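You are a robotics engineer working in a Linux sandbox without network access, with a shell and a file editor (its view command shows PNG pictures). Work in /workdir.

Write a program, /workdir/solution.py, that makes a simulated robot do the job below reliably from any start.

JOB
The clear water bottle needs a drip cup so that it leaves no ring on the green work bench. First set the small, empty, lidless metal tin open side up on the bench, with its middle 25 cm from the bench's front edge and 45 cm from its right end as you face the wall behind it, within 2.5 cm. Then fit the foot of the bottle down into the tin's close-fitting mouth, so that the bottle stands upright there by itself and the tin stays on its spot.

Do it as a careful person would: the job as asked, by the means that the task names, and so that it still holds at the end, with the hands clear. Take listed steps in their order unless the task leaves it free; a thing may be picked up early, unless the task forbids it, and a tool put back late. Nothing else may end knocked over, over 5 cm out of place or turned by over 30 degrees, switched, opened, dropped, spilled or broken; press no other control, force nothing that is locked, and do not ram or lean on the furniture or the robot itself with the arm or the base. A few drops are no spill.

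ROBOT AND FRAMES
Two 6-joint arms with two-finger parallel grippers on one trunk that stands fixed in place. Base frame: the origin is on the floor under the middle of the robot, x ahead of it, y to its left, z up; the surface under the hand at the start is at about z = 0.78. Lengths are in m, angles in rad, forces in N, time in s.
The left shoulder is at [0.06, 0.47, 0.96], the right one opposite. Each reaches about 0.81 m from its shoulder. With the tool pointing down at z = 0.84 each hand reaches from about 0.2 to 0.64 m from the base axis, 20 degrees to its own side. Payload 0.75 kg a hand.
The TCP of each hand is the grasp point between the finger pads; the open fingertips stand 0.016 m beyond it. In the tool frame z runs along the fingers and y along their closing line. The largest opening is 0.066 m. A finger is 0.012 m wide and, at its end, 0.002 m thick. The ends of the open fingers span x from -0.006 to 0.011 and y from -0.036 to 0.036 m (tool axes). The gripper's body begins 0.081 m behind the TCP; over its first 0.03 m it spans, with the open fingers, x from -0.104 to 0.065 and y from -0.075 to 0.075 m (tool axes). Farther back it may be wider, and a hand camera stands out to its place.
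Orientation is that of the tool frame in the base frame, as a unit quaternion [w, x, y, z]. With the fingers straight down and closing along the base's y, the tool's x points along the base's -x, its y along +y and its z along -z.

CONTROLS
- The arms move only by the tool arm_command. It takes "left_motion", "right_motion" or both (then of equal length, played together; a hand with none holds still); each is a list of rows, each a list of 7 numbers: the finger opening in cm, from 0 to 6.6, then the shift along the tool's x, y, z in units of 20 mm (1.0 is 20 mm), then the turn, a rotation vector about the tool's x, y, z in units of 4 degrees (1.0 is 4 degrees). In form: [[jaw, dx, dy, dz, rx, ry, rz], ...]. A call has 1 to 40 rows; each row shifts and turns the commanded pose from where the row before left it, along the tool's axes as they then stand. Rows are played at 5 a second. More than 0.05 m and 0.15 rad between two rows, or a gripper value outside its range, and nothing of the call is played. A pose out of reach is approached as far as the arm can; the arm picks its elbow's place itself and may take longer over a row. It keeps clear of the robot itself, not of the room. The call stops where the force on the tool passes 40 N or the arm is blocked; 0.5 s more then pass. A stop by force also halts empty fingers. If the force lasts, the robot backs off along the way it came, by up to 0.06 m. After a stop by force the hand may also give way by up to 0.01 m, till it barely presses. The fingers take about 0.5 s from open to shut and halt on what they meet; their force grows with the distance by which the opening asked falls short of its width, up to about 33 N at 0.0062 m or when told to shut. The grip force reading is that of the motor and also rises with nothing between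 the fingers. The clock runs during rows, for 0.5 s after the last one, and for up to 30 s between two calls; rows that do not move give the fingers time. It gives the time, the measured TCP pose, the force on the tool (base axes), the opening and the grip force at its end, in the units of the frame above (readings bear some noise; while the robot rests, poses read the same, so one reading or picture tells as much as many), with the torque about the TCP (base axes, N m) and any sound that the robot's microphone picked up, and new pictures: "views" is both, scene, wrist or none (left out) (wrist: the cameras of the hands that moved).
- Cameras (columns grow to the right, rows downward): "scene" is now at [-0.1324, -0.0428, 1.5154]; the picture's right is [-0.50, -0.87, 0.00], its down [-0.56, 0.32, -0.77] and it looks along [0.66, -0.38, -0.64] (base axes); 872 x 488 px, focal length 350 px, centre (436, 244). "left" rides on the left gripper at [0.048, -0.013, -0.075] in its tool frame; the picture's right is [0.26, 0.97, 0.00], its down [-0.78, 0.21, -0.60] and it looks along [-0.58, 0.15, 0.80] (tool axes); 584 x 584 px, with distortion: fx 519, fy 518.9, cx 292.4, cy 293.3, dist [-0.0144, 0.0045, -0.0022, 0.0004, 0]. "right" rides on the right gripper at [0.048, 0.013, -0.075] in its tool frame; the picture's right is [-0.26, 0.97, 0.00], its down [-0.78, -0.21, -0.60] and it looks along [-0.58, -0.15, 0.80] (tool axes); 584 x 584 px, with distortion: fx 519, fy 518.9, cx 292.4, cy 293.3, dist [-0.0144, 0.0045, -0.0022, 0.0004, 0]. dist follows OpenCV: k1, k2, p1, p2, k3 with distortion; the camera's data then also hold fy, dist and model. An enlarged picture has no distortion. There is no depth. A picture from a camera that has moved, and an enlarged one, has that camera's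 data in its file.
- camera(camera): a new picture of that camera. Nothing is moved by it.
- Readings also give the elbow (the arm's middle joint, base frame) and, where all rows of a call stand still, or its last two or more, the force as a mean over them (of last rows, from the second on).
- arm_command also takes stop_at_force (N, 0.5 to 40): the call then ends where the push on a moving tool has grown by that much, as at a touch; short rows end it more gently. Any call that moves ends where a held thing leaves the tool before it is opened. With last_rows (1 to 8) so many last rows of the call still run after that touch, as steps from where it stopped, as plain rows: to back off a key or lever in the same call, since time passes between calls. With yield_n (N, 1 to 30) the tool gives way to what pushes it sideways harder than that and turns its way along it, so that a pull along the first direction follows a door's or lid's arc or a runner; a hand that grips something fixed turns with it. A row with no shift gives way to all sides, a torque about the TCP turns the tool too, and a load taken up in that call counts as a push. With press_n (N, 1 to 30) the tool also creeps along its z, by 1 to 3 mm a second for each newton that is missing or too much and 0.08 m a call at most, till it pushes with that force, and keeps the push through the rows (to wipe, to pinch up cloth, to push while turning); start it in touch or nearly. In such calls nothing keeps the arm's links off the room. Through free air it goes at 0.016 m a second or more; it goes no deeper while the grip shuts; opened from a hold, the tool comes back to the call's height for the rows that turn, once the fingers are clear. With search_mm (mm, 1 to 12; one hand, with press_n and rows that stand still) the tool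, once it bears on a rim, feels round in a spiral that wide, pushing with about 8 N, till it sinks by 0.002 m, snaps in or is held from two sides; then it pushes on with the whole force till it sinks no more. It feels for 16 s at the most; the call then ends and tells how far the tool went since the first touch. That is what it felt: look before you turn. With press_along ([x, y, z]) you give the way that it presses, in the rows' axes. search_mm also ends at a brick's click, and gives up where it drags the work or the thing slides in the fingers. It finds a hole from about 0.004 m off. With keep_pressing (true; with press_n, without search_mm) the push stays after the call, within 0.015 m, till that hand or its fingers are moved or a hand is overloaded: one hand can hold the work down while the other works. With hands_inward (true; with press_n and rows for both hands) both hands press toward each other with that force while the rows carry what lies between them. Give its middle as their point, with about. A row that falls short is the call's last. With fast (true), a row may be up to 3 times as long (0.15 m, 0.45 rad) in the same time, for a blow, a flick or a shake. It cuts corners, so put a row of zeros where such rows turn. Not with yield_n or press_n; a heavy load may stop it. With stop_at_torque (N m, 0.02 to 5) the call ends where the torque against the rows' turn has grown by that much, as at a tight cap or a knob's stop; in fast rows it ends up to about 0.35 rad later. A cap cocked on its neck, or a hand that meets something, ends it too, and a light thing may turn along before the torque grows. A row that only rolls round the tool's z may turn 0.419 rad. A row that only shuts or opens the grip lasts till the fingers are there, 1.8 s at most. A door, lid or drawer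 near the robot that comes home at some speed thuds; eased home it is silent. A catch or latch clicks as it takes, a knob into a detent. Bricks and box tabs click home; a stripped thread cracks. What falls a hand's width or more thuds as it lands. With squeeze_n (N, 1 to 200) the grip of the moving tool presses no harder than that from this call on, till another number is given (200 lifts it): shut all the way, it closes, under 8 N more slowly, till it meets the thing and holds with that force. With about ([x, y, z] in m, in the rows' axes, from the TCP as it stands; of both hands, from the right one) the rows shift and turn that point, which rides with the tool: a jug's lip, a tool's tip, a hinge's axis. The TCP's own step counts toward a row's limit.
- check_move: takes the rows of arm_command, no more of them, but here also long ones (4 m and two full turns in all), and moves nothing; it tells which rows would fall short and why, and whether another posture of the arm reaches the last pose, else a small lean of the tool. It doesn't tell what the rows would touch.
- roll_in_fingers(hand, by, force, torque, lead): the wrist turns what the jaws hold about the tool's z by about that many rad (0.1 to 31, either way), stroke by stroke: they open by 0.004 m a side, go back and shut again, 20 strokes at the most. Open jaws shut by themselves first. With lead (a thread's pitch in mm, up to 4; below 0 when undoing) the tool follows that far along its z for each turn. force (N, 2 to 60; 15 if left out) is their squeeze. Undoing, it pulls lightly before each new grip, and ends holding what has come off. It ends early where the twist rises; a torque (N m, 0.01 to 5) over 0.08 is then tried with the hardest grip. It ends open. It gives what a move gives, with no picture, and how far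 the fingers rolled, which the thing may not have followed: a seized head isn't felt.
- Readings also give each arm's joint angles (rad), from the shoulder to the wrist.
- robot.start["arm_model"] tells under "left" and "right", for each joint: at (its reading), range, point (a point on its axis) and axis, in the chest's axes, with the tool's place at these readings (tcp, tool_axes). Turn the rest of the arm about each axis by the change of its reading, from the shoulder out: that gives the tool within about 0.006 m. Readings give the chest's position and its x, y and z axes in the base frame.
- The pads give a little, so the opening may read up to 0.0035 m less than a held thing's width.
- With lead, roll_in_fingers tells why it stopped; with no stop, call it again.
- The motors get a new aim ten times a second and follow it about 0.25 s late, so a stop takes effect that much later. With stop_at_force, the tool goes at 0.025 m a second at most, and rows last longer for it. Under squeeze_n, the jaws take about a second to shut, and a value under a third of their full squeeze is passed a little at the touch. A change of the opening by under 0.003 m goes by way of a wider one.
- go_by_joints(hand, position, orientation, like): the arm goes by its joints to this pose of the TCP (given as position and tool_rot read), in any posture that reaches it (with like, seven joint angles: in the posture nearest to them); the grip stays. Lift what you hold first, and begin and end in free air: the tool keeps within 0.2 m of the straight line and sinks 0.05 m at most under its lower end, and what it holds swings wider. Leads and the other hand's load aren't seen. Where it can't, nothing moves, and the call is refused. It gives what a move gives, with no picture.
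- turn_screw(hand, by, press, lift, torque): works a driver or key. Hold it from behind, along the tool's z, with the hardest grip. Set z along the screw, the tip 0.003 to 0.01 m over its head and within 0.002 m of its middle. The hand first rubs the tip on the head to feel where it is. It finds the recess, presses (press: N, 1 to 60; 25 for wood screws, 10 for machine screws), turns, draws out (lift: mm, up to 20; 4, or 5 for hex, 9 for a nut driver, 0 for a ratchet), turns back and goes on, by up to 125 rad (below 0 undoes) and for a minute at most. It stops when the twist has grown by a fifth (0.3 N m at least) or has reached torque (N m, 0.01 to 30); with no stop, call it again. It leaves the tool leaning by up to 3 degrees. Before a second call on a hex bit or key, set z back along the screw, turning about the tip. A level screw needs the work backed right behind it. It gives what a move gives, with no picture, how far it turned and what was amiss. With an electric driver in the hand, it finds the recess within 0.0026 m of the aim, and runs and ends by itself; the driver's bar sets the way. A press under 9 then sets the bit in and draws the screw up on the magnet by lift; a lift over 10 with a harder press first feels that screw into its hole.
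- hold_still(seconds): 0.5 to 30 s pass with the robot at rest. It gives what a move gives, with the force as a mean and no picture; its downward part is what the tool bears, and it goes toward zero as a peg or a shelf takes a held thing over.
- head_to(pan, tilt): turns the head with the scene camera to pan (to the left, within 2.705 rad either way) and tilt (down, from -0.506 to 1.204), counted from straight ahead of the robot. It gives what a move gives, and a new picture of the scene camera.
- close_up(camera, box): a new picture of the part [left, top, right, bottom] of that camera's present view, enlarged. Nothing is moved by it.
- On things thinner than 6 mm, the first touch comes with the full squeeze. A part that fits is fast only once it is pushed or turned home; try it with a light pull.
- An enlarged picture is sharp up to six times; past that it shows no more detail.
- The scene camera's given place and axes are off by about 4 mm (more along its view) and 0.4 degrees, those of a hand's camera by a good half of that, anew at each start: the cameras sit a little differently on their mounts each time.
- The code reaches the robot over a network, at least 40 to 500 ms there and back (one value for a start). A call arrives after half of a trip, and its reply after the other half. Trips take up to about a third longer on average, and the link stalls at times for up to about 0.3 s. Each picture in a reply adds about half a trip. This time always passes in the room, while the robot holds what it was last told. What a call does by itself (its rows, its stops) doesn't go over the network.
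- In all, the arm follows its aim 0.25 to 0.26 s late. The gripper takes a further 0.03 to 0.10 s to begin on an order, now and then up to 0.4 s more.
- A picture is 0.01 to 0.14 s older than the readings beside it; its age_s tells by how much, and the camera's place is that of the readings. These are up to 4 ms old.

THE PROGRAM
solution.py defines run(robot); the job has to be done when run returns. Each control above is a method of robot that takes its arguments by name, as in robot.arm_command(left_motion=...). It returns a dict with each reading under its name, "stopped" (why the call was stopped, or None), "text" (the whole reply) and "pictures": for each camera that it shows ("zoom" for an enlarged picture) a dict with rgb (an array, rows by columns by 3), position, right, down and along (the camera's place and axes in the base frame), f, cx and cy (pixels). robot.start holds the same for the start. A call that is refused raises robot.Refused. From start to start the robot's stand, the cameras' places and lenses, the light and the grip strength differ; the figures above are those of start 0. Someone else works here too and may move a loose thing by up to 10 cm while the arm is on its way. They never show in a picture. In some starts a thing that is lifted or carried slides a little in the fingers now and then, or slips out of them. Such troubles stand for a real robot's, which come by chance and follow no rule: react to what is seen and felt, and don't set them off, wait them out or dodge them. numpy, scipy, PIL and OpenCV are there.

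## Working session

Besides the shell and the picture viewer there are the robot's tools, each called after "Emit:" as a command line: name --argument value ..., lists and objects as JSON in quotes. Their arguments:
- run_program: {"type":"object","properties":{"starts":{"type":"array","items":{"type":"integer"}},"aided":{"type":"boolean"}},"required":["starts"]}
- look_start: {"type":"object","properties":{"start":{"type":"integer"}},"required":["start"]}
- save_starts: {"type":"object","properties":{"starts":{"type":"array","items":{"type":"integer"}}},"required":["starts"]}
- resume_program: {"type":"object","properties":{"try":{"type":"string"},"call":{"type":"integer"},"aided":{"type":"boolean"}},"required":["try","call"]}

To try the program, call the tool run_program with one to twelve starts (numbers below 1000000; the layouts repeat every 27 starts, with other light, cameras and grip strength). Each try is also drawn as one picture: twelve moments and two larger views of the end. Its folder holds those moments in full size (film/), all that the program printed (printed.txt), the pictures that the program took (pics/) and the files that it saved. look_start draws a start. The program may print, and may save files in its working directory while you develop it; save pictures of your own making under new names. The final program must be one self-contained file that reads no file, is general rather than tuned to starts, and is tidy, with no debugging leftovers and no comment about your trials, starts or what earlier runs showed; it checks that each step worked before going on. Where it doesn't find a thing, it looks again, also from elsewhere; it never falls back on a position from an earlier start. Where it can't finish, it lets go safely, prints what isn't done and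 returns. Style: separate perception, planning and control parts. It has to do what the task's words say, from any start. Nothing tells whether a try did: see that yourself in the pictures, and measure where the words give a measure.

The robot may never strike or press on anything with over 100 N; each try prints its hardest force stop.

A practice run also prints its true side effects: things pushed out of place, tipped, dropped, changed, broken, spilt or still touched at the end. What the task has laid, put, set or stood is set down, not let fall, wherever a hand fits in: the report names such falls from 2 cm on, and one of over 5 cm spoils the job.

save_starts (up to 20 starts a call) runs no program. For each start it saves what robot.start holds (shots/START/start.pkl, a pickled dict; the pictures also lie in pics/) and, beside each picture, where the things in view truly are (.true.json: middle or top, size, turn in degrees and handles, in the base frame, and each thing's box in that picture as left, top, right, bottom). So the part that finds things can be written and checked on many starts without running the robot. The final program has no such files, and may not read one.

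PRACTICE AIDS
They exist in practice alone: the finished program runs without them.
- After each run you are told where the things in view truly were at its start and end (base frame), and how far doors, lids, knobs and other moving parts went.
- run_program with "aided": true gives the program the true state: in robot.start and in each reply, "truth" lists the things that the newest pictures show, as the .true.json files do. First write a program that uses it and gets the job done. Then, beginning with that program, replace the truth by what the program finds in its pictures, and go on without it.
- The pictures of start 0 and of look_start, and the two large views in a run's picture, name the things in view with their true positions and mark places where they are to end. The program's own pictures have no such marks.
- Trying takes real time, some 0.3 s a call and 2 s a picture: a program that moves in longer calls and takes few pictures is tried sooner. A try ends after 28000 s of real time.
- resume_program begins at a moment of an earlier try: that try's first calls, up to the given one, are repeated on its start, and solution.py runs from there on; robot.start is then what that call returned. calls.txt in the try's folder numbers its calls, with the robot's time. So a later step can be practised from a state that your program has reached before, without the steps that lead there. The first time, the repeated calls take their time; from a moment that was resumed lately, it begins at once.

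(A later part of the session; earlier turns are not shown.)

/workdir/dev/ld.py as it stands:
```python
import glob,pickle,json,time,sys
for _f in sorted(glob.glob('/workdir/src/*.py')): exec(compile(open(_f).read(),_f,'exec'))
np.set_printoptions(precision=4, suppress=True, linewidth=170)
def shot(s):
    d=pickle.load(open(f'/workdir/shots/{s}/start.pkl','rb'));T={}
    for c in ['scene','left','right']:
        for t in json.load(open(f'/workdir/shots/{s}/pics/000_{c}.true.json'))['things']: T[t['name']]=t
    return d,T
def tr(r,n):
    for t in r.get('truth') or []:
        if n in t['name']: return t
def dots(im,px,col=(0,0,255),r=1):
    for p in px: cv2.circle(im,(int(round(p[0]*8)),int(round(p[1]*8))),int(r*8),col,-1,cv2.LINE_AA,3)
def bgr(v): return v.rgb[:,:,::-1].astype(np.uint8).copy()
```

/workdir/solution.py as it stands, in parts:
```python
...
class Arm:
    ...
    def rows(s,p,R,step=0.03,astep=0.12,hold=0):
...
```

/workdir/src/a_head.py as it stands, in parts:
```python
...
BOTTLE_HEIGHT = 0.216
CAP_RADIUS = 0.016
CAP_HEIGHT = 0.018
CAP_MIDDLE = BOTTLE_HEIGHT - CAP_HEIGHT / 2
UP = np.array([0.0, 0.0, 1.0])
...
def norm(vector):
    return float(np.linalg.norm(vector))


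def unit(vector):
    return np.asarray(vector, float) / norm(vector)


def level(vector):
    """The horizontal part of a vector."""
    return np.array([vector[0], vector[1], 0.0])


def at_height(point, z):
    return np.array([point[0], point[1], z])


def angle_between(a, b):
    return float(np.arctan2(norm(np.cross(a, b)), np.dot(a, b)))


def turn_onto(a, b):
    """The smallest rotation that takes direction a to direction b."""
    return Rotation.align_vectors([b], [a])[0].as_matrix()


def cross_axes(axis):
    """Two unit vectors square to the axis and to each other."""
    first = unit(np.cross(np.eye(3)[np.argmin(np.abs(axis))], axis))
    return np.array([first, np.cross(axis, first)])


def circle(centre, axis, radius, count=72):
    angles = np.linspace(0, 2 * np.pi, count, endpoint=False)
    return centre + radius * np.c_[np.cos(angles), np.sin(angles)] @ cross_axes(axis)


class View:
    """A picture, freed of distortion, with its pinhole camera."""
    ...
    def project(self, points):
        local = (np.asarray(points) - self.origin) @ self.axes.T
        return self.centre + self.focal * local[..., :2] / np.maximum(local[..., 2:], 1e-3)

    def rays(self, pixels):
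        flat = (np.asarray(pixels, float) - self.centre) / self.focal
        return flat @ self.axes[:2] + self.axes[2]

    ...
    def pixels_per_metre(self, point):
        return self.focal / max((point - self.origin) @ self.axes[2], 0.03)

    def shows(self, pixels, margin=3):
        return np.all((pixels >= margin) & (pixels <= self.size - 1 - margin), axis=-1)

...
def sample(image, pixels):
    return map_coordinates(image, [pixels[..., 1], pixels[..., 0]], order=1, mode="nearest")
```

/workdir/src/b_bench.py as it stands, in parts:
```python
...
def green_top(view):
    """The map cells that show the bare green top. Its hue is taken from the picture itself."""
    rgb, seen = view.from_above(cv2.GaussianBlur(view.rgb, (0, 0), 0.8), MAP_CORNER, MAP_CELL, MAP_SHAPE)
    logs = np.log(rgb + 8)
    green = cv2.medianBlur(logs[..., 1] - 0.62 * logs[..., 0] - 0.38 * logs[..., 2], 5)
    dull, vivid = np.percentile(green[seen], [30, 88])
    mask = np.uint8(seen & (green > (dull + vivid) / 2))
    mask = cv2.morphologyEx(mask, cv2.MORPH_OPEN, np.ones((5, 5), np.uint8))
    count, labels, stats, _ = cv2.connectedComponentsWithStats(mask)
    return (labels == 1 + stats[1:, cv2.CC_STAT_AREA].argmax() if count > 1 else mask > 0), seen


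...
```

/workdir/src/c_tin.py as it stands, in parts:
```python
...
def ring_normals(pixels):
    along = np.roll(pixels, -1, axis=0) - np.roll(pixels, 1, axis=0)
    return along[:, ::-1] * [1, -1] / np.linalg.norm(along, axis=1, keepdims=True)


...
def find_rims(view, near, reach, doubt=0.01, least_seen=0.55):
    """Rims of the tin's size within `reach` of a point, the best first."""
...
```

View /workdir/my/a.png

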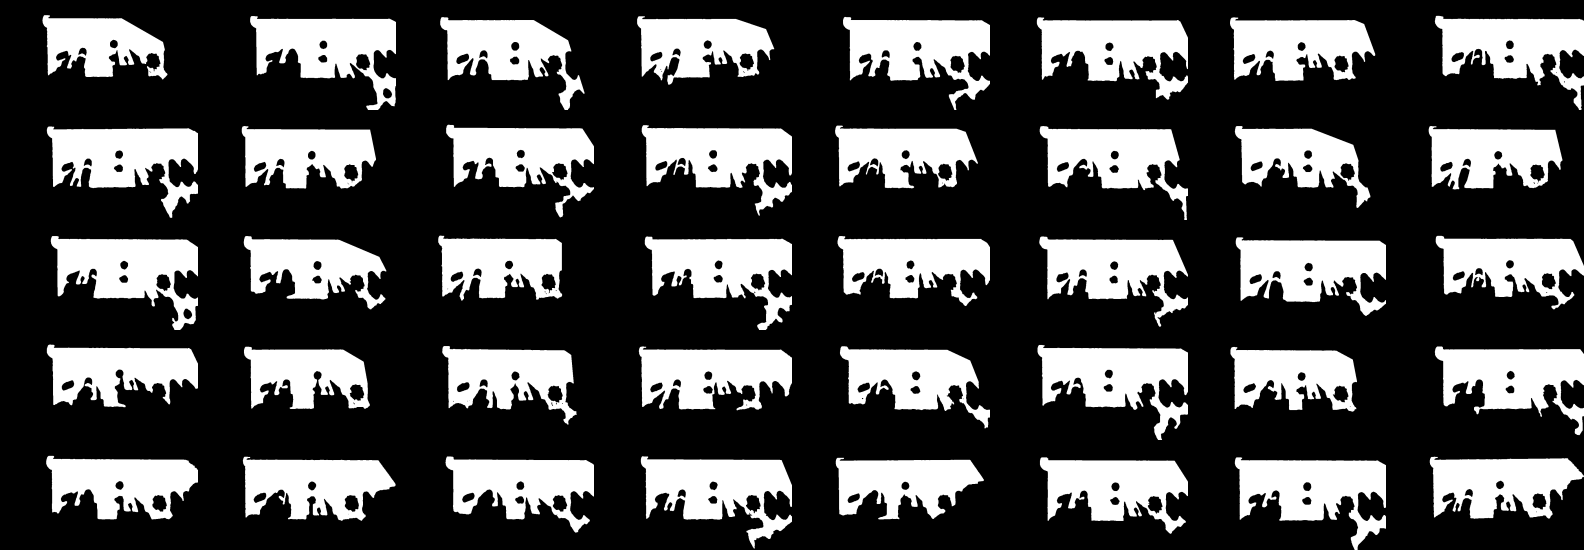

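```bash
cd /workdir; sed -i 's/^TIN_RADIUS = .*/TIN_RADIUS = 0.0343/' src/a_head.py
python3 - <<'E'
p='src/b_bench.py';s=open(p).read()
s=s.replace("""    mask = np.uint8(seen & (green > (dull + vivid) / 2))
    mask = cv2.morphologyEx(mask, cv2.MORPH_OPEN""","""    mask = seen & (green >= (dull + vivid) / 2)
    yellow = logs[..., 0] - logs[..., 2]
    mask &= yellow < np.median(yellow[mask]) + 0.3
    mask = cv2.morphologyEx(np.uint8(mask), cv2.MORPH_OPEN""")
open(p,'w').write(s)
E
cat > src/d_bottle.py <<'E'

# ---------------------------------------------------------------- perception: the bottle

# The bottle's two convex parts, each as (radius, height above the foot).
BODY_PROFILE = ((0.027, 0.0), (0.030, 0.004), (0.0318, 0.012), (0.0318, 0.14), (0.014, 0.192))
CAP_PROFILE = ((CAP_RADIUS, BOTTLE_HEIGHT - CAP_HEIGHT), (CAP_RADIUS - 0.0005, BOTTLE_HEIGHT - 0.0005))


@dataclass
class Bottle:
    """The middle of the bottle's foot, its axis and the share of its outline that was seen."""
    foot: np.ndarray
    axis: np.ndarray
    seen: float = 0.0

    def point(self, height):
        return self.foot + height * self.axis

    @property
    def cap(self):
        return self.point(CAP_MIDDLE)

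    @property
    def tilt(self):
        return angle_between(self.axis, UP)


def paleness(view):
    return np.log(cv2.GaussianBlur(view.rgb[..., 1:].mean(axis=2), (0, 0), 0.8) + 40)


def yellowness(view):
    red, green, blue = np.moveaxis(cv2.GaussianBlur(view.rgb, (0, 0), 0.8), 2, 0)
    return (np.minimum(red, green) - blue - np.abs(red - green)) / (np.maximum(red, green) + 25)


def outline(view, bottle, profile, count):
    """Points on one part's silhouette, in space, with their outward normals in the picture."""
    points = np.vstack([circle(bottle.point(height), bottle.axis, radius) for radius, height in profile])
    hull = cv2.convexHull(np.float32(view.project(points)), returnPoints=False)[:, 0]
    points = points[np.r_[hull, hull[0]]]
    lengths = np.r_[0, np.cumsum(np.linalg.norm(np.diff(points, axis=0), axis=1))]
    stations = np.linspace(0, lengths[-1], count, endpoint=False)
    points = np.column_stack([np.interp(stations, lengths, column) for column in points.T])
    pixels = view.project(points)
    normals = ring_normals(pixels)
    return points, normals * np.sign(np.sum(normals * (pixels - pixels.mean(axis=0))))


def edges_near(view, image, points, normals, reach):
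    """For each outline point, the strongest outward fall of the image within reach (m), and its size."""
    span = np.ceil(max(reach * view.pixels_per_metre(points.mean(axis=0)), 2.0)) + 3
    steps = np.arange(-span, span + 0.1, 0.25)
    probes = view.project(points)[:, None] + steps[:, None] * normals[:, None]
    falls = -gaussian_filter1d(sample(image, probes), 4.0, axis=1, order=1, mode="nearest") * 16
    falls[:, np.abs(steps) > span - 3] = 0
    falls[~view.shows(probes)] = 0
    return probes[np.arange(len(points)), falls.argmax(axis=1)], falls.max(axis=1)

E
cat > /tmp/t.py <<'E'
exec(open('/workdir/dev/ld.py').read())
ims=[]
for s in range(40):
    d,T=shot(s)
    for c in ['right','scene']:
        b=[t for t in json.load(open(f'shots/{s}/pics/000_{c}.true.json'))['things'] if t['name']=='lid' and 'box' in t]
        if not b: continue
        v=View(d['pictures'][c]);b=b[0]['box'];y=yellowness(v)
        if b[3]>v.size[1] and b[1]>v.size[1]-20: continue
        sub=y[max(b[1],0):b[3],max(b[0],0):b[2]]
        if sub.max()<.15: continue
        print(s,c,np.percentile(sub,[30,50,90]).round(2),np.median(v.rgb[max(b[1],0):b[3],max(b[0],0):b[2]][sub>np.percentile(sub,60)],axis=0),end=' | ')
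        if s in (3,16,0,6,12,15,20): ims.append(np.vstack([cv2.resize(bgr(v),(300,240)),cv2.resize(cv2.applyColorMap(np.uint8(np.clip(y*400,0,255)),cv2.COLORMAP_JET),(300,240))]))
L=dict(pickle.load(open('runs/004_start0/log.pkl','rb')))
ims=ims[:4]
for v in View(L['b7']['pictures']['right']),View(L['zall']['pictures']['zoom']):
    ims.append(np.vstack([cv2.resize(bgr(v),(300,240)),cv2.resize(cv2.applyColorMap(np.uint8(np.clip(yellowness(v)*400,0,255)),cv2.COLORMAP_JET),(300,240))]))
cv2.imwrite('my/a.png',np.hstack(ims))
E
python3 /tmp/t.py
```

```text
0 right [0.24 0.36 0.46] [239. 225.  94.] | 1 right [0.26 0.32 0.4 ] [233. 210.  87.] | 2 right [0.26 0.37 0.44] [244. 224.  89.] | 3 right [0.23 0.38 0.43] [243. 219.  80.] | 3 scene [0.33 0.4  0.46] [223. 194.  47.] | 4 right [0.25 0.37 0.46] [230. 208.  71.] | 5 right [0.13 0.21 0.29] [214. 200. 119.] | 6 right [0.27 0.37 0.45] [228. 200.  59.] | 7 right [0.26 0.37 0.51] [255.  252.5 109. ] | 8 right [0.26 0.37 0.45] [222. 207.  82.] | 9 right [0.22 0.33 0.42] [217. 209. 100.] | 10 right [0.16 0.27 0.37] [236. 213.  95.] | 11 right [0.11 0.17 0.24] [231. 201. 113.] | 12 right [0.27 0.38 0.51] [255. 254. 122.] | 13 right [0.18 0.21 0.33] [229. 196.  84.] | 14 right [0.19 0.26 0.33] [227. 208. 109.] | 15 right [0.27 0.4  0.49] [225. 203.  61.] | 16 scene [0.33 0.38 0.44] [203. 174.  40.] | 18 right [0.23 0.32 0.4 ] [245. 227. 100.] | 19 right [0.36 0.44 0.53] [220. 206.  64.] | 19 scene [0.19 0.26 0.39] [202. 174.  56.] | 21 right [0.27 0.33 0.41] [239. 197.  48.] | 22 right [0.27 0.35 0.43] [228. 208.  82.] | 23 right [0.34 0.42 0.5 ] [255. 243.  93.] | 24 right [0.16 0.25 0.35] [217. 202. 106.] | 25 scene [0.32 0.35 0.43] [200.5 180.5  60. ] | 26 right [0.27 0.37 0.44] [255. 242. 107.] | 27 right [0.22 0.33 0.4 ] [253.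 241. 123.] | 30 right [0.21 0.25 0.38] [245. 224. 108.] | 31 scene [0.19 0.3  0.42] [255.  233.5 101. ] | 32 right [0.21 0.3  0.38] [223. 201.  86.] | 34 right [0.21 0.29 0.38] [243. 226. 109.] | 35 right [0.14 0.24 0.37] [228. 205.  93.] | 36 scene [0.22 0.25 0.32] [204.5 168.   61. ] | 37 right [0.17 0.28 0.35] [217. 195.  89.] | 37 scene [0.13 0.24 0.36] [194. 175.  65.] | 38 scene [0.31 0.35 0.41] [247. 223.  84.] | 39 right [0.18 0.27 0.37] [254. 232. 113.] | 
```

View /workdir/my/a.png

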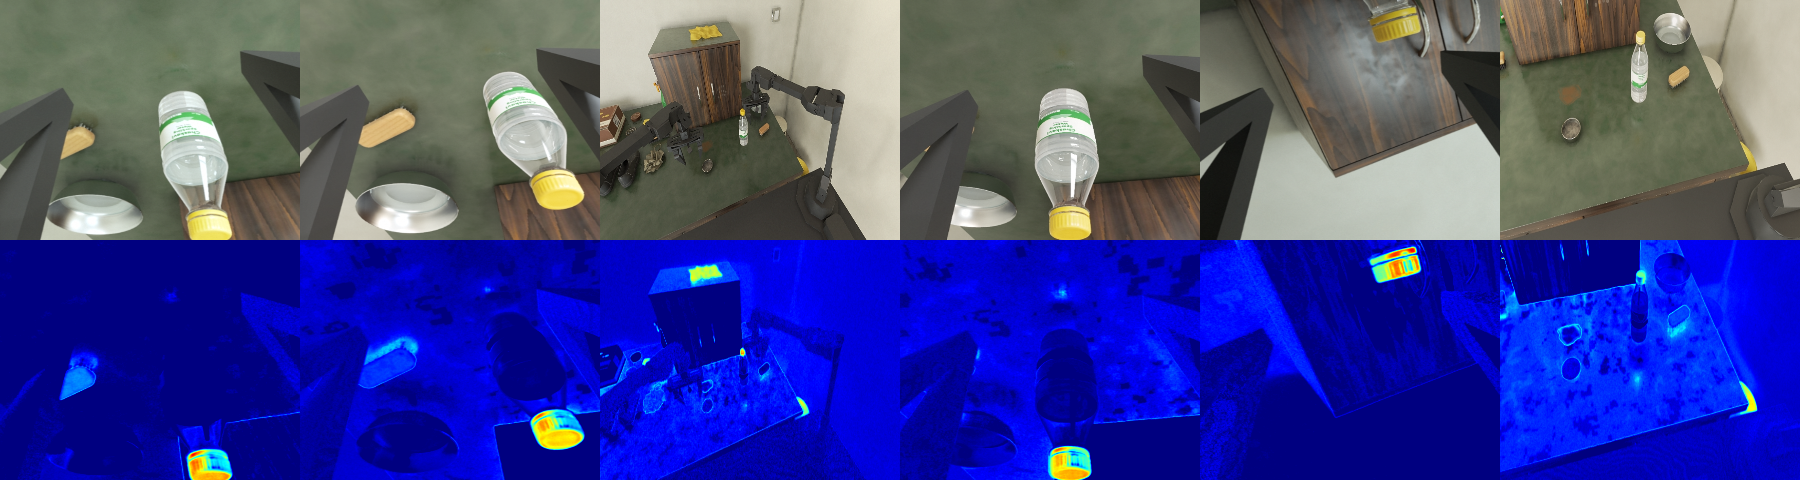

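```bash
cd /workdir; python3 - <<'E'
p='src/d_bottle.py';s=open(p).read()
s=s.replace("return (np.minimum(red, green) - blue - np.abs(red - green)) / (np.maximum(red, green) + 25)","return np.maximum(np.minimum(red, green) - blue - 0.5 * np.abs(red - green), 0) / 150")
s+='''
def fit_bottle(views, guess, reach, body=True, cap=True, height_doubt=0.02, tilt_doubt=0.2, hidden=-1.0):
    """Draw a guessed bottle onto its edges in one or more views. Its lowest `hidden` metres are left out."""
    parts = [(view, paleness(view), BODY_PROFILE, 160) for view in views if body]
    parts += [(view, yellowness(view), CAP_PROFILE, 50) for view in views if cap]
    bottle = guess

    def moved(x, points):
        return Rotation.from_rotvec(x[3:] @ cross_axes(bottle.axis)).apply(points - pivot) + pivot + x[:3]

    def misses(x):
        return np.concatenate([np.sum((view.project(moved(x, points)) - edges) * normals, axis=1)
                               / view.pixels_per_metre(pivot) for view, points, normals, edges in matches])

    def costs(x):
        foot, top = moved(x, np.array([bottle.foot, bottle.point(1.0)]))
        scaled = misses(x) / max(0.0004, reach / 8)
        return np.r_[np.sign(scaled) * np.sqrt(np.log1p(scaled ** 2)),
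                     (foot[2] - guess.foot[2]) / height_doubt, (top - foot - guess.axis) / tilt_doubt]

    for reach in np.maximum(reach * np.array([1, 0.6, 0.3, 0.1, 0]), 0.0015):
        pivot = bottle.point(BOTTLE_HEIGHT / 3) if body else bottle.cap
        matches, expected = [], 0
        for view, image, profile, count in parts:
            points, normals = outline(view, bottle, profile, count)
            heights = (points - bottle.foot) @ bottle.axis
            wanted = view.shows(view.project(points)) & (heights > hidden)
            if profile is BODY_PROFILE:
                wanted &= heights < SHOULDER_TOP
            edges, falls = edges_near(view, image, points, normals, reach)
            good = wanted & (falls > 0.08)
            matches.append((view, points[good], normals[good], edges[good]))
            expected += wanted.sum()
        if sum(len(match[1]) for match in matches) < 20:
            return replace(bottle, seen=0.0)
        x = least_squares(costs, np.zeros(5), x_scale=[0.002] * 3 + [0.02] * 2, max_nfev=40).x
        seen = np.sum(np.abs(misses(x)) < 0.001) / expected
        foot, top = moved(x, np.array([bottle.foot, bottle.point(1.0)]))
        bottle = Bottle(foot, top - foot, seen)
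    return bottle


def yellow_spots(view, least_width):
    """Middle and width (pixels) of each compact yellow patch."""
    yellow, spots = yellowness(view), []
    for threshold in (0.3, 0.45, 0.2):
        mask = np.uint8(yellow > threshold)
        kernel = np.ones((max(3, int(least_width / 6)),) * 2, np.uint8)
        mask = cv2.morphologyEx(cv2.morphologyEx(mask, cv2.MORPH_CLOSE, kernel), cv2.MORPH_OPEN, kernel)
        for contour in cv2.findContours(mask, cv2.RETR_EXTERNAL, cv2.CHAIN_APPROX_NONE)[0]:
            middle, sides, _ = cv2.minAreaRect(contour)
            compact = cv2.contourArea(contour) > 0.35 * max(sides) ** 2
            if compact and max(sides) > least_width and all(norm(middle - m) > w / 4 for m, w in spots):
                spots.append((np.array(middle), max(sides)))
    return spots


def find_cap(view, expected):
    """The bottle as told by its cap alone, in a near view from a hand, or None."""
    fits = []
    for middle, width in yellow_spots(view, 40):
        centre = view.origin + view.rays(middle) * view.focal * 2.1 * CAP_RADIUS / width
        if norm(centre - expected.cap) < 0.15:
            guess = Bottle(centre - CAP_MIDDLE * expected.axis, expected.axis)
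            fits.append(fit_bottle([view], guess, 0.004, body=False, height_doubt=1.0, tilt_doubt=0.08))
    return max((fit for fit in fits if fit.seen > 0.7), key=lambda fit: fit.seen, default=None)

'''
s=s.replace("CAP_PROFILE = (","SHOULDER_TOP = 0.175\nCAP_PROFILE = (")
open(p,'w').write(s)
E
cat > src/e_plan.py <<'E'

# ---------------------------------------------------------------- planning

@dataclass
class Pose:
    """A hand pose with the fingers in the arm's own vertical plane, which keeps the forearm from rolling.

    lean: of the fingers, from straight down away from the shoulder. roll: about the fingers.
    """
    position: np.ndarray
    lean: float
    roll: float = 0.0

    def shifted(self, by):
        return replace(self, position=self.position + by)

    def toward(self, other, share):
        return Pose(self.position + share * (other.position - self.position),
                    self.lean + share * (other.lean - self.lean), self.roll + share * (other.roll - self.roll))


class Linkage:
    """One arm's geometry. Its joints here are waist, shoulder, elbow, wrist and roll."""

    def __init__(self, start, side):
        model = start["arm_model"][side]
        points = np.array(model["point"])
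        self.shoulder = np.array(start["chest position"]) + points[1] @ np.array(start["chest axes"])
        self.upper, self.fore = norm(points[3] - points[1]), norm(points[5] - points[3])
        self.hand = norm(points[5] - model["tcp"])

    def outward(self, point):
        return unit(level(point - self.shoulder))

    def axes(self, pose):
        """The tool's x, y and z as the columns of a matrix."""
        out = self.outward(pose.position)
        return Rotation.from_euler("ZYZ", [np.arctan2(out[1], out[0]), np.pi - pose.lean, pose.roll]).as_matrix()

    def pose_at(self, position, axes):
        lean = np.arctan2(axes[:, 2] @ self.outward(position), -axes[2, 2])
        rest = self.axes(Pose(position, lean)).T @ axes
        return Pose(position, lean, np.arctan2(rest[1, 0], rest[0, 0]))

    def wrist(self, pose):
        """The wrist's distance out from and height above the shoulder."""
        offset = pose.position - self.shoulder
        return np.array([norm(offset[:2]) - self.hand * np.sin(pose.lean), offset[2] + self.hand * np.cos(pose.lean)])

    def reaches(self, pose, spare=0.025):
        return norm(self.wrist(pose)) < self.upper + self.fore - spare

    def joints(self, pose):
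        wrist, out = self.wrist(pose), self.outward(pose.position)
        elbow = np.arccos(np.clip((wrist @ wrist - self.upper ** 2 - self.fore ** 2)
                                  / (2 * self.upper * self.fore), -1, 0.995))
        upper = np.arctan2(*wrist) - np.arctan2(self.fore * np.sin(elbow), self.upper + self.fore * np.cos(elbow))
        return np.array([np.arctan2(out[1], out[0]), upper, elbow, np.pi - pose.lean - upper - elbow, pose.roll])

    def pose_of(self, joints):
        slopes, lengths = np.cumsum(joints[1:4]), np.array([self.upper, self.fore, self.hand])
        out = lengths @ np.sin(slopes) * np.array([np.cos(joints[0]), np.sin(joints[0]), 0])
        return Pose(self.shoulder + out + lengths @ np.cos(slopes) * UP, np.pi - slopes[2], joints[4])

    def lean_for(self, points, least, most):
        """The least lean with which the hand reaches all the points, or None."""
        return next((lean for lean in np.arange(least, most, 0.02)
                     if all(self.reaches(Pose(point, lean)) for point in points)), None)

    def drawn_back(self, pose, distance):
        return pose.shifted(-distance * self.axes(pose)[:, 2])

    def rest_pose(self):
        """High and to the side, where the arm hides nothing from the head."""
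        return Pose(self.shoulder + [0.27, 0.0, 0.26], 0.5)


def with_level_jaws(linkage, pose, error):
    """The pose, rolled so that the jaws truly close along a level line. `error` turns read axes into true ones."""
    rolls = np.linspace(-0.25, 0.25, 101)
    return min((replace(pose, roll=roll) for roll in rolls), key=lambda p: abs((error @ linkage.axes(p))[2, 1]))


def rim_grasp(linkage, mouth, lean, error):
    """The pose that pinches the tin's wall on the side away from the head, the fingertips just off its floor."""
    pose = with_level_jaws(linkage, Pose(mouth, lean), error)
    for _ in range(3):
        axes = error @ linkage.axes(pose)
        wall = mouth + TIN_RADIUS * np.sign(axes[0, 1]) * axes[:, 1]
        pad, corner = axes @ [0.002, 0.0, 0.010], axes @ [0.006, 0.0, 0.016]
        pose.position = at_height(wall - pad, mouth[2] - TIN_HEIGHT + 0.005 - corner[2])
    return pose


def cap_grasp(linkage, cap, lean, error):
    return with_level_jaws(linkage, Pose(cap - 0.002 * UP, lean), error)

E
cat > src/f_ctl.py <<'E'

# ---------------------------------------------------------------- control

OPEN, SHUT = 6.6, 0.0
# About how far (rad) each joint's command has to lead before the joint overcomes its friction.
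STICTION = np.array([0.003, 0.011, 0.008, 0.003, 0.003])


class Setback(Exception):
    """A step did not come out as planned."""


class Arm:
    """Moves one arm, keeping track of the pose it was told and of the pose it has."""

    def __init__(self, robot, side):
        self.robot, self.side = robot, side
        self.linkage = Linkage(robot.start, side)
        self.jaw = OPEN
        self.leads = np.array([-STICTION, STICTION])
        self.read(robot.start)
        self.told = (self.position, self.axes)

    def read(self, reply):
        self.position = np.array(reply[f"{self.side}_position"])
        self.axes = Rotation.from_quat(np.roll(reply[f"{self.side}_tool_rot"], -1)).as_matrix()
        self.opening = reply[f"{self.side}_opening"]

    @property
    def pose(self):
        return self.linkage.pose_at(self.position, self.axes)

    @property
    def aim(self):
        return self.linkage.pose_at(*self.told)

    def play(self, poses, **options):
        """Run one row for each pose. A call that is stopped or falls short is a setback."""
        rows, (position, axes) = [], self.told
        for pose in poses:
            next_axes = self.linkage.axes(pose)
            shift = axes.T @ (pose.position - position) / 0.02
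            turn = Rotation.from_matrix(axes.T @ next_axes).as_rotvec(degrees=True) / 4
            rows.append([float(value) for value in (self.jaw, *shift, *turn)])
            position, axes = pose.position, next_axes
        reply = self.robot.arm_command(**{f"{self.side}_motion": rows}, **options)
        self.read(reply)
        trouble = reply["stopped"] or ("out of reach" in reply["text"] and "out of reach")
        self.told = (self.position, self.axes) if trouble else (position, axes)
        if trouble:
            raise Setback(f"the {self.side} arm stopped: {trouble}")

    def move(self, pose, speed=0.15):
        """Go straight to a pose, easing in and out."""
        start = self.aim
        turn = Rotation.from_matrix(self.told[1].T @ self.linkage.axes(pose)).magnitude()
        count = int(np.clip(np.ceil(max(norm(pose.position - start.position) / (0.2 * speed), turn / 0.07)), 2, 38))
        shares = (1 - np.cos(np.linspace(0, np.pi, count + 1)[1:])) / 2
        self.play([start.toward(pose, share) for share in shares] + [pose])
        lead = self.linkage.joints(self.aim) - self.linkage.joints(self.pose)
        self.leads += lead - np.clip(lead, *self.leads)

    def nudge(self, pose, speed=0.04):
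        """A short move that leads each joint by its load and friction, and learns these from the outcome."""
        wanted, before = self.linkage.joints(pose), self.linkage.joints(self.pose)
        way, joint = (wanted > before).astype(int), np.arange(5)
        moving = np.abs(wanted - before) > 0.3 * STICTION.clip(max=0.005)
        aim = self.linkage.pose_of(np.where(moving, wanted + self.leads[way, joint], self.linkage.joints(self.aim)))
        start = self.aim
        count = int(np.clip(np.ceil(max(norm(aim.position - start.position) / (0.2 * speed),
                                        np.abs(wanted - before)[3:].max() / 0.04)), 2, 38))
        self.play([start.toward(aim, share) for share in np.linspace(0, 1, count + 1)[1:]] + [aim])
        self.leads[way, joint] += np.where(moving, wanted - self.linkage.joints(self.pose), 0)
        width = np.clip(self.leads[1] - self.leads[0], 0.5 * STICTION, 4 * STICTION)
        self.leads[1 - way, joint] = self.leads[way, joint] + np.where(way, -width, width)

    def settle(self, pose, tolerance=0.0015, tries=4):
        for _ in range(tries):
            self.nudge(pose)
            if norm(self.position - pose.position) < tolerance:
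                break

    def grip(self, jaw, **options):
        self.jaw = jaw
        self.play([self.aim] * 3, **options)

    def look(self):
        return View(self.robot.camera(camera=self.side)["pictures"][self.side])


class Head:
    """Points the scene camera and takes enlarged pictures with it."""

    def __init__(self, robot):
        self.robot = robot
        self.view = View(robot.start["pictures"]["scene"])

    def face(self, point):
        way = point - self.view.origin
        tilt = min(np.arctan2(-way[2], norm(way[:2])), 1.2)
        reply = self.robot.head_to(pan=float(np.arctan2(way[1], way[0])), tilt=float(tilt))
        self.view = View(reply["pictures"]["scene"])
        return self.view

    def zoom(self, points, margin):
        """An enlarged view that holds the points with a margin (m) around them."""
        points = np.atleast_2d(points)
        pixels, spare = self.view.project(points), margin * self.view.pixels_per_metre(points.mean(axis=0))
        low = np.clip(pixels.min(axis=0) - spare, 0, self.view.size - 40)
        high = np.clip(pixels.max(axis=0) + spare, low + 40, self.view.size)
        return View(self.robot.close_up(camera="scene", box=[int(v) for v in (*low, *high)])["pictures"]["zoom"])

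E
cat > dev/rec.py <<'E'


# ---- development recorder
import pickle, traceback
np.set_printoptions(precision=4, suppress=True, linewidth=200)
class Rec:
    def __init__(s, robot):
        s.r = robot; s.start = robot.start; s.Refused = robot.Refused; s.log = [('start', '', {}, robot.start)]; s.last = robot.start
    def __getattr__(s, name):
        f = getattr(s.r, name)
        def call(**kw):
            r = f(**kw)
            s.log.append((name, '/'.join(x.name for x in traceback.extract_stack()[-6:-1]), kw, r)); s.last = r
            return r
        return call
    def dump(s):
        out = []
        for n, w, kw, r in s.log:
            r = dict(r)
            r['pictures'] = {k: {**p, 'rgb': cv2.imencode('.png', p['rgb'])[1]} for k, p in (r.get('pictures') or {}).items()}
            out.append((n, w, kw, r))
        pickle.dump(out, open('log.pkl', 'wb'))
TRACE = []
def note(*a): TRACE.append(f"#{len(REC.log)-1} " + ' '.join(str(x) for x in a))
_play = Arm.play
def play(self, poses, **o):
    before = self.linkage.joints(self.pose)
    try: _play(self, poses, **o)
    finally:
        r = REC.last; q = self.linkage.joints(self.pose)
        note(r['time'], self.side[0], '/'.join(x.name for x in traceback.extract_stack()[-3:-1]), self.position, 'lag', np.round(1e3*(self.position-poses[-1].position),1), 'dq', np.round(1e3*(q-before)).astype(int), 'lead', np.round(1e3*(self.linkage.joints(poses[-1])-q)).astype(int), 'open', self.opening, r[self.side+'_grasp_force'], 'F', r[self.side+'_contact_force'], r['stopped'] or '', *[l for l in r['text'].split('\n') if 'sound' in l or 'heard' in l or 'reach' in l])
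Arm.play = play
_nudge = Arm.nudge
def nudge(self, pose, *a, **k):
    _nudge(self, pose, *a, **k); TRACE[-1] += ' MISS %s' % np.round(1e3*(self.position-pose.position),1)
Arm.nudge = nudge
_run = run
def run(robot):
    global REC
    REC = Rec(robot)
    try: _run(REC)
    finally:
        REC.dump(); open('trace.txt', 'w').write('\n'.join(TRACE) + '\n')
E
cat >> dev/ld.py <<'E'
def load(run):
    L=pickle.load(open(glob.glob(f'/workdir/runs/{run}*/log.pkl')[0],'rb'))
    for e in L:
        for p in e[3]['pictures'].values(): p['rgb']=cv2.imdecode(p['rgb'],1)
    return L
def pic(L,i): return View(list(L[i][3]['pictures'].values())[0])
E
cat > dev/x2.py <<'E'
def T(n):
    for t in REC.last.get('truth') or []:
        if n in t['name']: return t
def show(tag):
    note(tag,*[(n,T(n)['centre'],T(n)['tilt']) for n in ('polish tin','water bottle','lid') if T(n)])
def run(robot):
    tin=at_height(T('used-up')['centre'],RIM_Z);bot=Bottle(at_height(T('water bottle')['centre'],BENCH_Z),UP);spot=tin+[.02,-.16,0]
    L,R,H=Arm(robot,'left'),Arm(robot,'right'),Head(robot)
    for a in (L,R): a.move(a.linkage.rest_pose())
    H.face(np.array([.5,-.1,.8]))
    H.zoom(np.array([[.2,-.6,.78],[.8,-.6,.78],[.8,.4,.78],[.2,.4,.78]]),0.0);show('survey')
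    H.zoom([bot.foot,bot.cap],.05);show('bottle')
    lean=L.linkage.lean_for([tin,spot],.45,.9);note('lean',lean)
    over=Pose(tin,lean)
    L.move(L.linkage.drawn_back(over,.13));L.move(L.linkage.drawn_back(over,.06))
    for k in range(2):
        v=L.look();show('hand');rims=find_rims(v,tin,.06,.1,.4)
        if not rims: H.zoom(tin,.15);show('lost');return
        rim=rims[0]
        if k==0: err=turn_onto(rim.axis,UP)
        mouth=L.position+err@(rim.centre-L.position);note(rim,mouth)
        g=rim_grasp(L.linkage,mouth,lean,err);note(g)
        if k==0: L.move(g.shifted(.025*UP));L.settle(g.shifted(.025*UP))
    L.jaw=3.0;L.settle(g);L.look();show('at rim');H.zoom(tin,.08)
    L.grip(SHUT);L.look();show('shut');g=L.pose
    L.settle(g.shifted(.015*UP),.004);L.look();show('lifted');H.zoom(tin,.08)
    p=g.shifted(spot-tin)
    L.move(L.aim.shifted(spot-tin),.08);L.settle(p.shifted(.012*UP));L.look();show('carried');H.zoom(spot,.08)
    L.settle(p);L.look();show('down')
    L.grip(2.0);L.move(L.aim.shifted(.06*UP),.08);H.zoom(spot,.08);show('released')
    tin=at_height(T('used-up')['centre'],RIM_Z)
    L.jaw=OPEN
    w=Pose(tin+[-.05,.15,.09],.3,.3);L.move(w);L.look();show('watch')
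    bot=Bottle(at_height(T('water bottle')['centre'],BENCH_Z),UP)
    lean=R.linkage.lean_for([bot.cap+.04*UP,at_height(tin,bot.cap[2]+.04)],.85,1.5);note('lean',lean)
    c=Pose(bot.cap,lean)
    R.move(R.linkage.drawn_back(c,.10));
    for k,d in enumerate((.05,.03)):
        v=R.look();show('hand');b=find_cap(v,bot)
        if b is None: H.zoom(bot.cap,.2);show('lost');return
        err=turn_onto(b.axis,UP);cap=R.position+err@(b.cap-R.position);note(b,cap)
        g=cap_grasp(R.linkage,cap,lean,err);R.settle(R.linkage.drawn_back(g,d),.003)
    R.look();R.settle(g);R.look();show('at cap');H.zoom([bot.foot,bot.cap],.05)
    R.grip(SHUT);R.look();show('shut');g=R.pose
    R.settle(g.shifted(.03*UP),.003,6);R.look();show('lifted');H.zoom([bot.foot,bot.cap],.06);L.look()
    p=g.shifted(.03*UP+level(tin-bot.foot))
    R.move(R.aim.shifted(level(tin-bot.foot)),.06);R.settle(p)
    for k in range(3):
        L.look();H.zoom([tin,tin+.2*UP],.06);show('over')
        mid=np.array(T('water bottle')['centre']);R.look();lid=np.array(T('lid')['centre']);foot=mid-unit(lid-mid)*.1065;note('foot',foot)
        p=R.pose.shifted(level(tin-foot));R.settle(p,.001)
    for k in range(1,8):
        R.nudge(p.shifted(-.005*k*UP));L.look();show('down')
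        if k in (3,7): H.zoom([tin,tin+.2*UP],.06)
    R.grip(OPEN);R.look();show('open');R.move(R.linkage.drawn_back(R.aim,.08),.08);L.look();R.move(R.linkage.rest_pose());H.zoom([tin,tin+.2*UP],.06);H.zoom(tin,.07);show('end')
E
cat src/*.py dev/x2.py dev/rec.py > solution.py; python3 -c "import solution"
```

```text
(no output)
```

Emit:
run_program --starts '[0]' --aided true

```text
start 0: the program ran to its end; ended at 19 s after 14 calls; force stops 0; side effects: none; picture: runs/005_start0/film.png
truly, at the start (base frame, m): used-up polish tin middle [0.45, 0.08, 0.789], turned -90.0 degrees; green work bench top [0.49, 0.32, 0.78], turned -90.0 degrees; water bottle middle [0.53, -0.2, 0.886], turned -90.0 degrees; lid middle [0.53, -0.2, 0.99], turned -90.0 degrees; sole brush middle [0.55, -0.38, 0.797], turned -70.0 degrees; right bench drawer middle [0.406, -0.187, 0.662], slid to 0.0 (shut 0.0, open 0.33); right small cupboard door middle [0.774, -0.119, 1.002], turned to 0.0 degrees (shut 0.0, open 112.0)
truly, at the end (base frame, m): used-up polish tin middle [0.383, 0.053, 0.789], turned -87.0 degrees; green work bench top [0.49, 0.32, 0.78], turned -90.0 degrees; water bottle middle [0.53, -0.2, 0.886], turned -90.0 degrees; middle bench drawer middle [0.406, 0.32, 0.662], slid to 0.0 (shut 0.0, open 0.33); right bench drawer middle [0.406, -0.187, 0.662], slid to 0.0 (shut 0.0, open 0.33); lid middle [0.53, -0.2, 0.99], turned -90.0 degrees; olive duster middle [0.606, 0.434, 0.793], its own corners [[0.668, 0.496, 0.781], [0.549, 0.475, 0.782], [0.549, 0.405, 0.782], [0.67, 0.399, 0.782]], 36% lying open; left small cupboard door middle [0.774, 0.159, 1.002], turned to 0.0 degrees (shut 0.0, open 112.0); right small cupboard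 door middle [0.774, -0.119, 1.002], turned to 0.0 degrees (shut 0.0, open 112.0); tie of the olive duster middle [0.705, 0.43, 0.782]
truly, parts that move: right bench drawer slides from 0 (shut) to 330 (open) mm: 0 at the start, 0 to 0 on the way, 0 at the end; right small cupboard door turns from 0 (shut) to 112 (open) degrees: 0 at the start, 0 to 0 on the way, 0 at the end; middle bench drawer slides from 0 (shut) to 330 (open) mm: 0 at the start, 0 to 0 on the way, 0 at the end; left small cupboard door turns from 0 (shut) to 112 (open) degrees: 0 at the start, 0 to 0 on the way, 0 at the end
```

```bash
cd /workdir; cat runs/005_start0/trace.txt
```

```text
#1 3.6 l run/move [0.3299 0.4736 1.214 ] lag [-0.1  3.6 -6. ] dq [1067 -782  457 -168 1059] lead [-13  -3 -14  -3  -6] open 0.0661 0.0 F [-1.1, -2.6, -5.2] 
#2 6.7 r run/move [ 0.331  -0.4725  1.2138] lag [ 1.  -2.5 -6.2] dq [-728 -667   76   89 -719] lead [  9   1 -20  11   2] open 0.0661 0.0 F [1.3, 1.2, -7.0] 
#4 survey ('polish tin', [0.45, 0.08, 0.789], 0) ('water bottle', [0.53, -0.2, 0.886], 0) ('lid', [0.53, -0.2, 0.99], 0)
#5 bottle ('polish tin', [0.45, 0.08, 0.789], 0) ('water bottle', [0.53, -0.2, 0.886], 0) ('lid', [0.53, -0.2, 0.99], 0)
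#5 lean 0.5700000000000001
#6 12.3 l run/move [0.3999 0.1331 0.9105] lag [-0.5  3.5  3.1] dq [ -794   694   360 -1143    -7] lead [-4 13 -7 -7  1] open 0.0661 0.2 F [-7.8, 9.0, 2.2] 
#7 13.6 l run/move [0.4276 0.1055 0.8531] lag [0.5 2.6 4.6] dq [   0  216 -113 -101    1] lead [ -4  13  -1 -14   0] open 0.0661 0.1 F [-8.2, 8.9, 3.5] 
#8 hand ('polish tin', [0.399, 0.059, 0.789], 0) ('water bottle', [0.53, -0.2, 0.886], 0) ('lid', [0.53, -0.2, 0.99], 0)
#8 Rim(centre=array([0.404 , 0.0648, 0.7977]), axis=array([-0.0362, -0.0306,  0.9989]), seen=np.float64(0.4777777777777778)) [0.4021 0.0632 0.7999]
#8 Pose(position=array([0.4262, 0.0878, 0.8036]), lean=np.float64(0.5700000000000001), roll=np.float64(0.09000000000000002))
#9 15.0 l run/move [0.4255 0.09   0.8318] lag [-0.7  2.2  3.2] dq [-24  68 -30 -40  81] lead [-2 12 -7 -5  9] open 0.0661 0.1 F [-8.9, 9.2, 5.2] 
#10 16.2 l nudge/nudge [0.4266 0.0831 0.831 ] lag [-0.   1.9  3.7] dq [ -7  14 -18  -6  14] lead [ -2  11  -3 -10   4] open 0.0661 0.1 F [-8.3, 10.1, 4.6]  MISS [ 0.4 -4.7  2.4]
#11 17.4 l nudge/nudge [0.4252 0.0851 0.8283] lag [-1.4 -1.6 -4.7] dq [ 1  1  5  2 -6] lead [  4 -13   8  -7   3] open 0.0661 0.0 F [8.0, -7.8, -1.0]  MISS [-1.  -2.7 -0.3]
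#12 18.5 l nudge/nudge [0.4263 0.0875 0.8276] lag [-1.7 -1.5 -6.1] dq [ 5 -1  5 -4  0] lead [  4 -15   9  -8   4] open 0.0661 0.2 F [9.1, -9.6, -3.0]  MISS [ 0.1 -0.3 -1. ]
#13 hand ('polish tin', [0.383, 0.053, 0.789], 0) ('water bottle', [0.53, -0.2, 0.886], 0) ('lid', [0.53, -0.2, 0.99], 0)
#14 lost ('polish tin', [0.383, 0.053, 0.789], 0) ('water bottle', [0.53, -0.2, 0.886], 0) ('lid', [0.53, -0.2, 0.99], 0)
```

```bash
cd /workdir; cat > /tmp/t.py <<'E'
exec(open('/workdir/dev/ld.py').read())
L=load('005');L0=dict(pickle.load(open('runs/004_start0/log.pkl','rb')))
ims=[]
b0=Bottle(np.array([.53,-.2,.78]),UP)
for v,g in [(pic(L,5),b0),(View(L0['zbot']['pictures']['zoom']),b0),(View(shot(6)[0]['pictures']['right']),b0),(View(shot(3)[0]['pictures']['right']),b0)]:
    t=time.time();b=fit_bottle([v],g,0.02,height_doubt=.003,tilt_doubt=.01 if v.focal>600 else .1);print(b,time.time()-t)
    im=bgr(v)
    for prof,img,n in ((BODY_PROFILE,paleness(v),160),(CAP_PROFILE,yellowness(v),50)):
        P,N=outline(v,b,prof,n);E,F=edges_near(v,img,P,N,.003);h=(P-b.foot)@b.axis
        res=np.sum((E-v.project(P))*N,1)/np.array([v.pixels_per_metre(p) for p in P])*1e3
        bins=[-1,.001,.005,.013,.03,.06,.09,.12,.135,.145,.16,.175,.195,.2,.213,.3]
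        print(*[f'{hi}:{np.median(res[(h>lo)&(h<=hi)]):.1f}' for lo,hi in zip(bins,bins[1:]) if ((h>lo)&(h<=hi)).any()])
        dots(im,v.project(P),r=.7)
    c=v.project(b.point(.11));ims.append(cv2.resize(cv2.getRectSubPix(im,(220,420),tuple(c)),None,fx=2,fy=2))
cv2.imwrite('my/a.png',np.hstack(ims))
E
python3 /tmp/t.py | sed 's/np.float64//g'
```

```text
Bottle(foot=array([ 0.5166, -0.1994,  0.7766]), axis=array([0.0162, 0.0013, 0.9999]), seen=(0.8617021276595744)) 0.11870837211608887
0.001:-0.3 0.005:0.2 0.013:0.0 0.03:0.0 0.06:0.0 0.09:0.5 0.12:0.6 0.135:-0.2 0.145:-0.8 0.16:-1.1 0.175:-1.5 0.195:-0.4
0.2:-0.2 0.213:0.0 0.3:-0.1
Bottle(foot=array([ 0.5155, -0.1981,  0.7771]), axis=array([0.0146, 0.0009, 0.9999]), seen=(0.8670212765957447)) 0.09994363784790039
0.001:-0.3 0.005:0.1 0.013:0.0 0.03:0.0 0.06:-0.1 0.09:0.5 0.12:0.7 0.135:-0.1 0.145:-0.8 0.16:-1.2 0.175:-1.5 0.195:-0.4
0.2:-0.1 0.213:0.0 0.3:-0.1
Bottle(foot=array([ 0.516 , -0.2057,  0.7729]), axis=array([ 0.054 , -0.0207,  0.9983]), seen=(0.8435754189944135)) 0.1055610179901123
0.005:-0.1 0.013:0.0 0.03:0.0 0.06:0.0 0.09:0.7 0.12:0.7 0.135:0.0 0.145:-0.8 0.16:-1.1 0.175:-1.6 0.195:-0.0
0.2:-0.1 0.213:0.0 0.3:-0.2
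Bottle(foot=array([ 0.5359, -0.2014,  0.7855]), axis=array([-0.0338,  0.0196,  0.9992]), seen=(0.8288770053475936)) 0.1028130054473877
0.005:-0.1 0.013:-0.2 0.03:0.0 0.06:0.0 0.09:0.7 0.12:0.8 0.135:0.1 0.145:-0.7 0.16:-1.1 0.175:-1.6 0.195:-1.8
0.2:-0.1 0.213:0.1 0.3:-0.1
```

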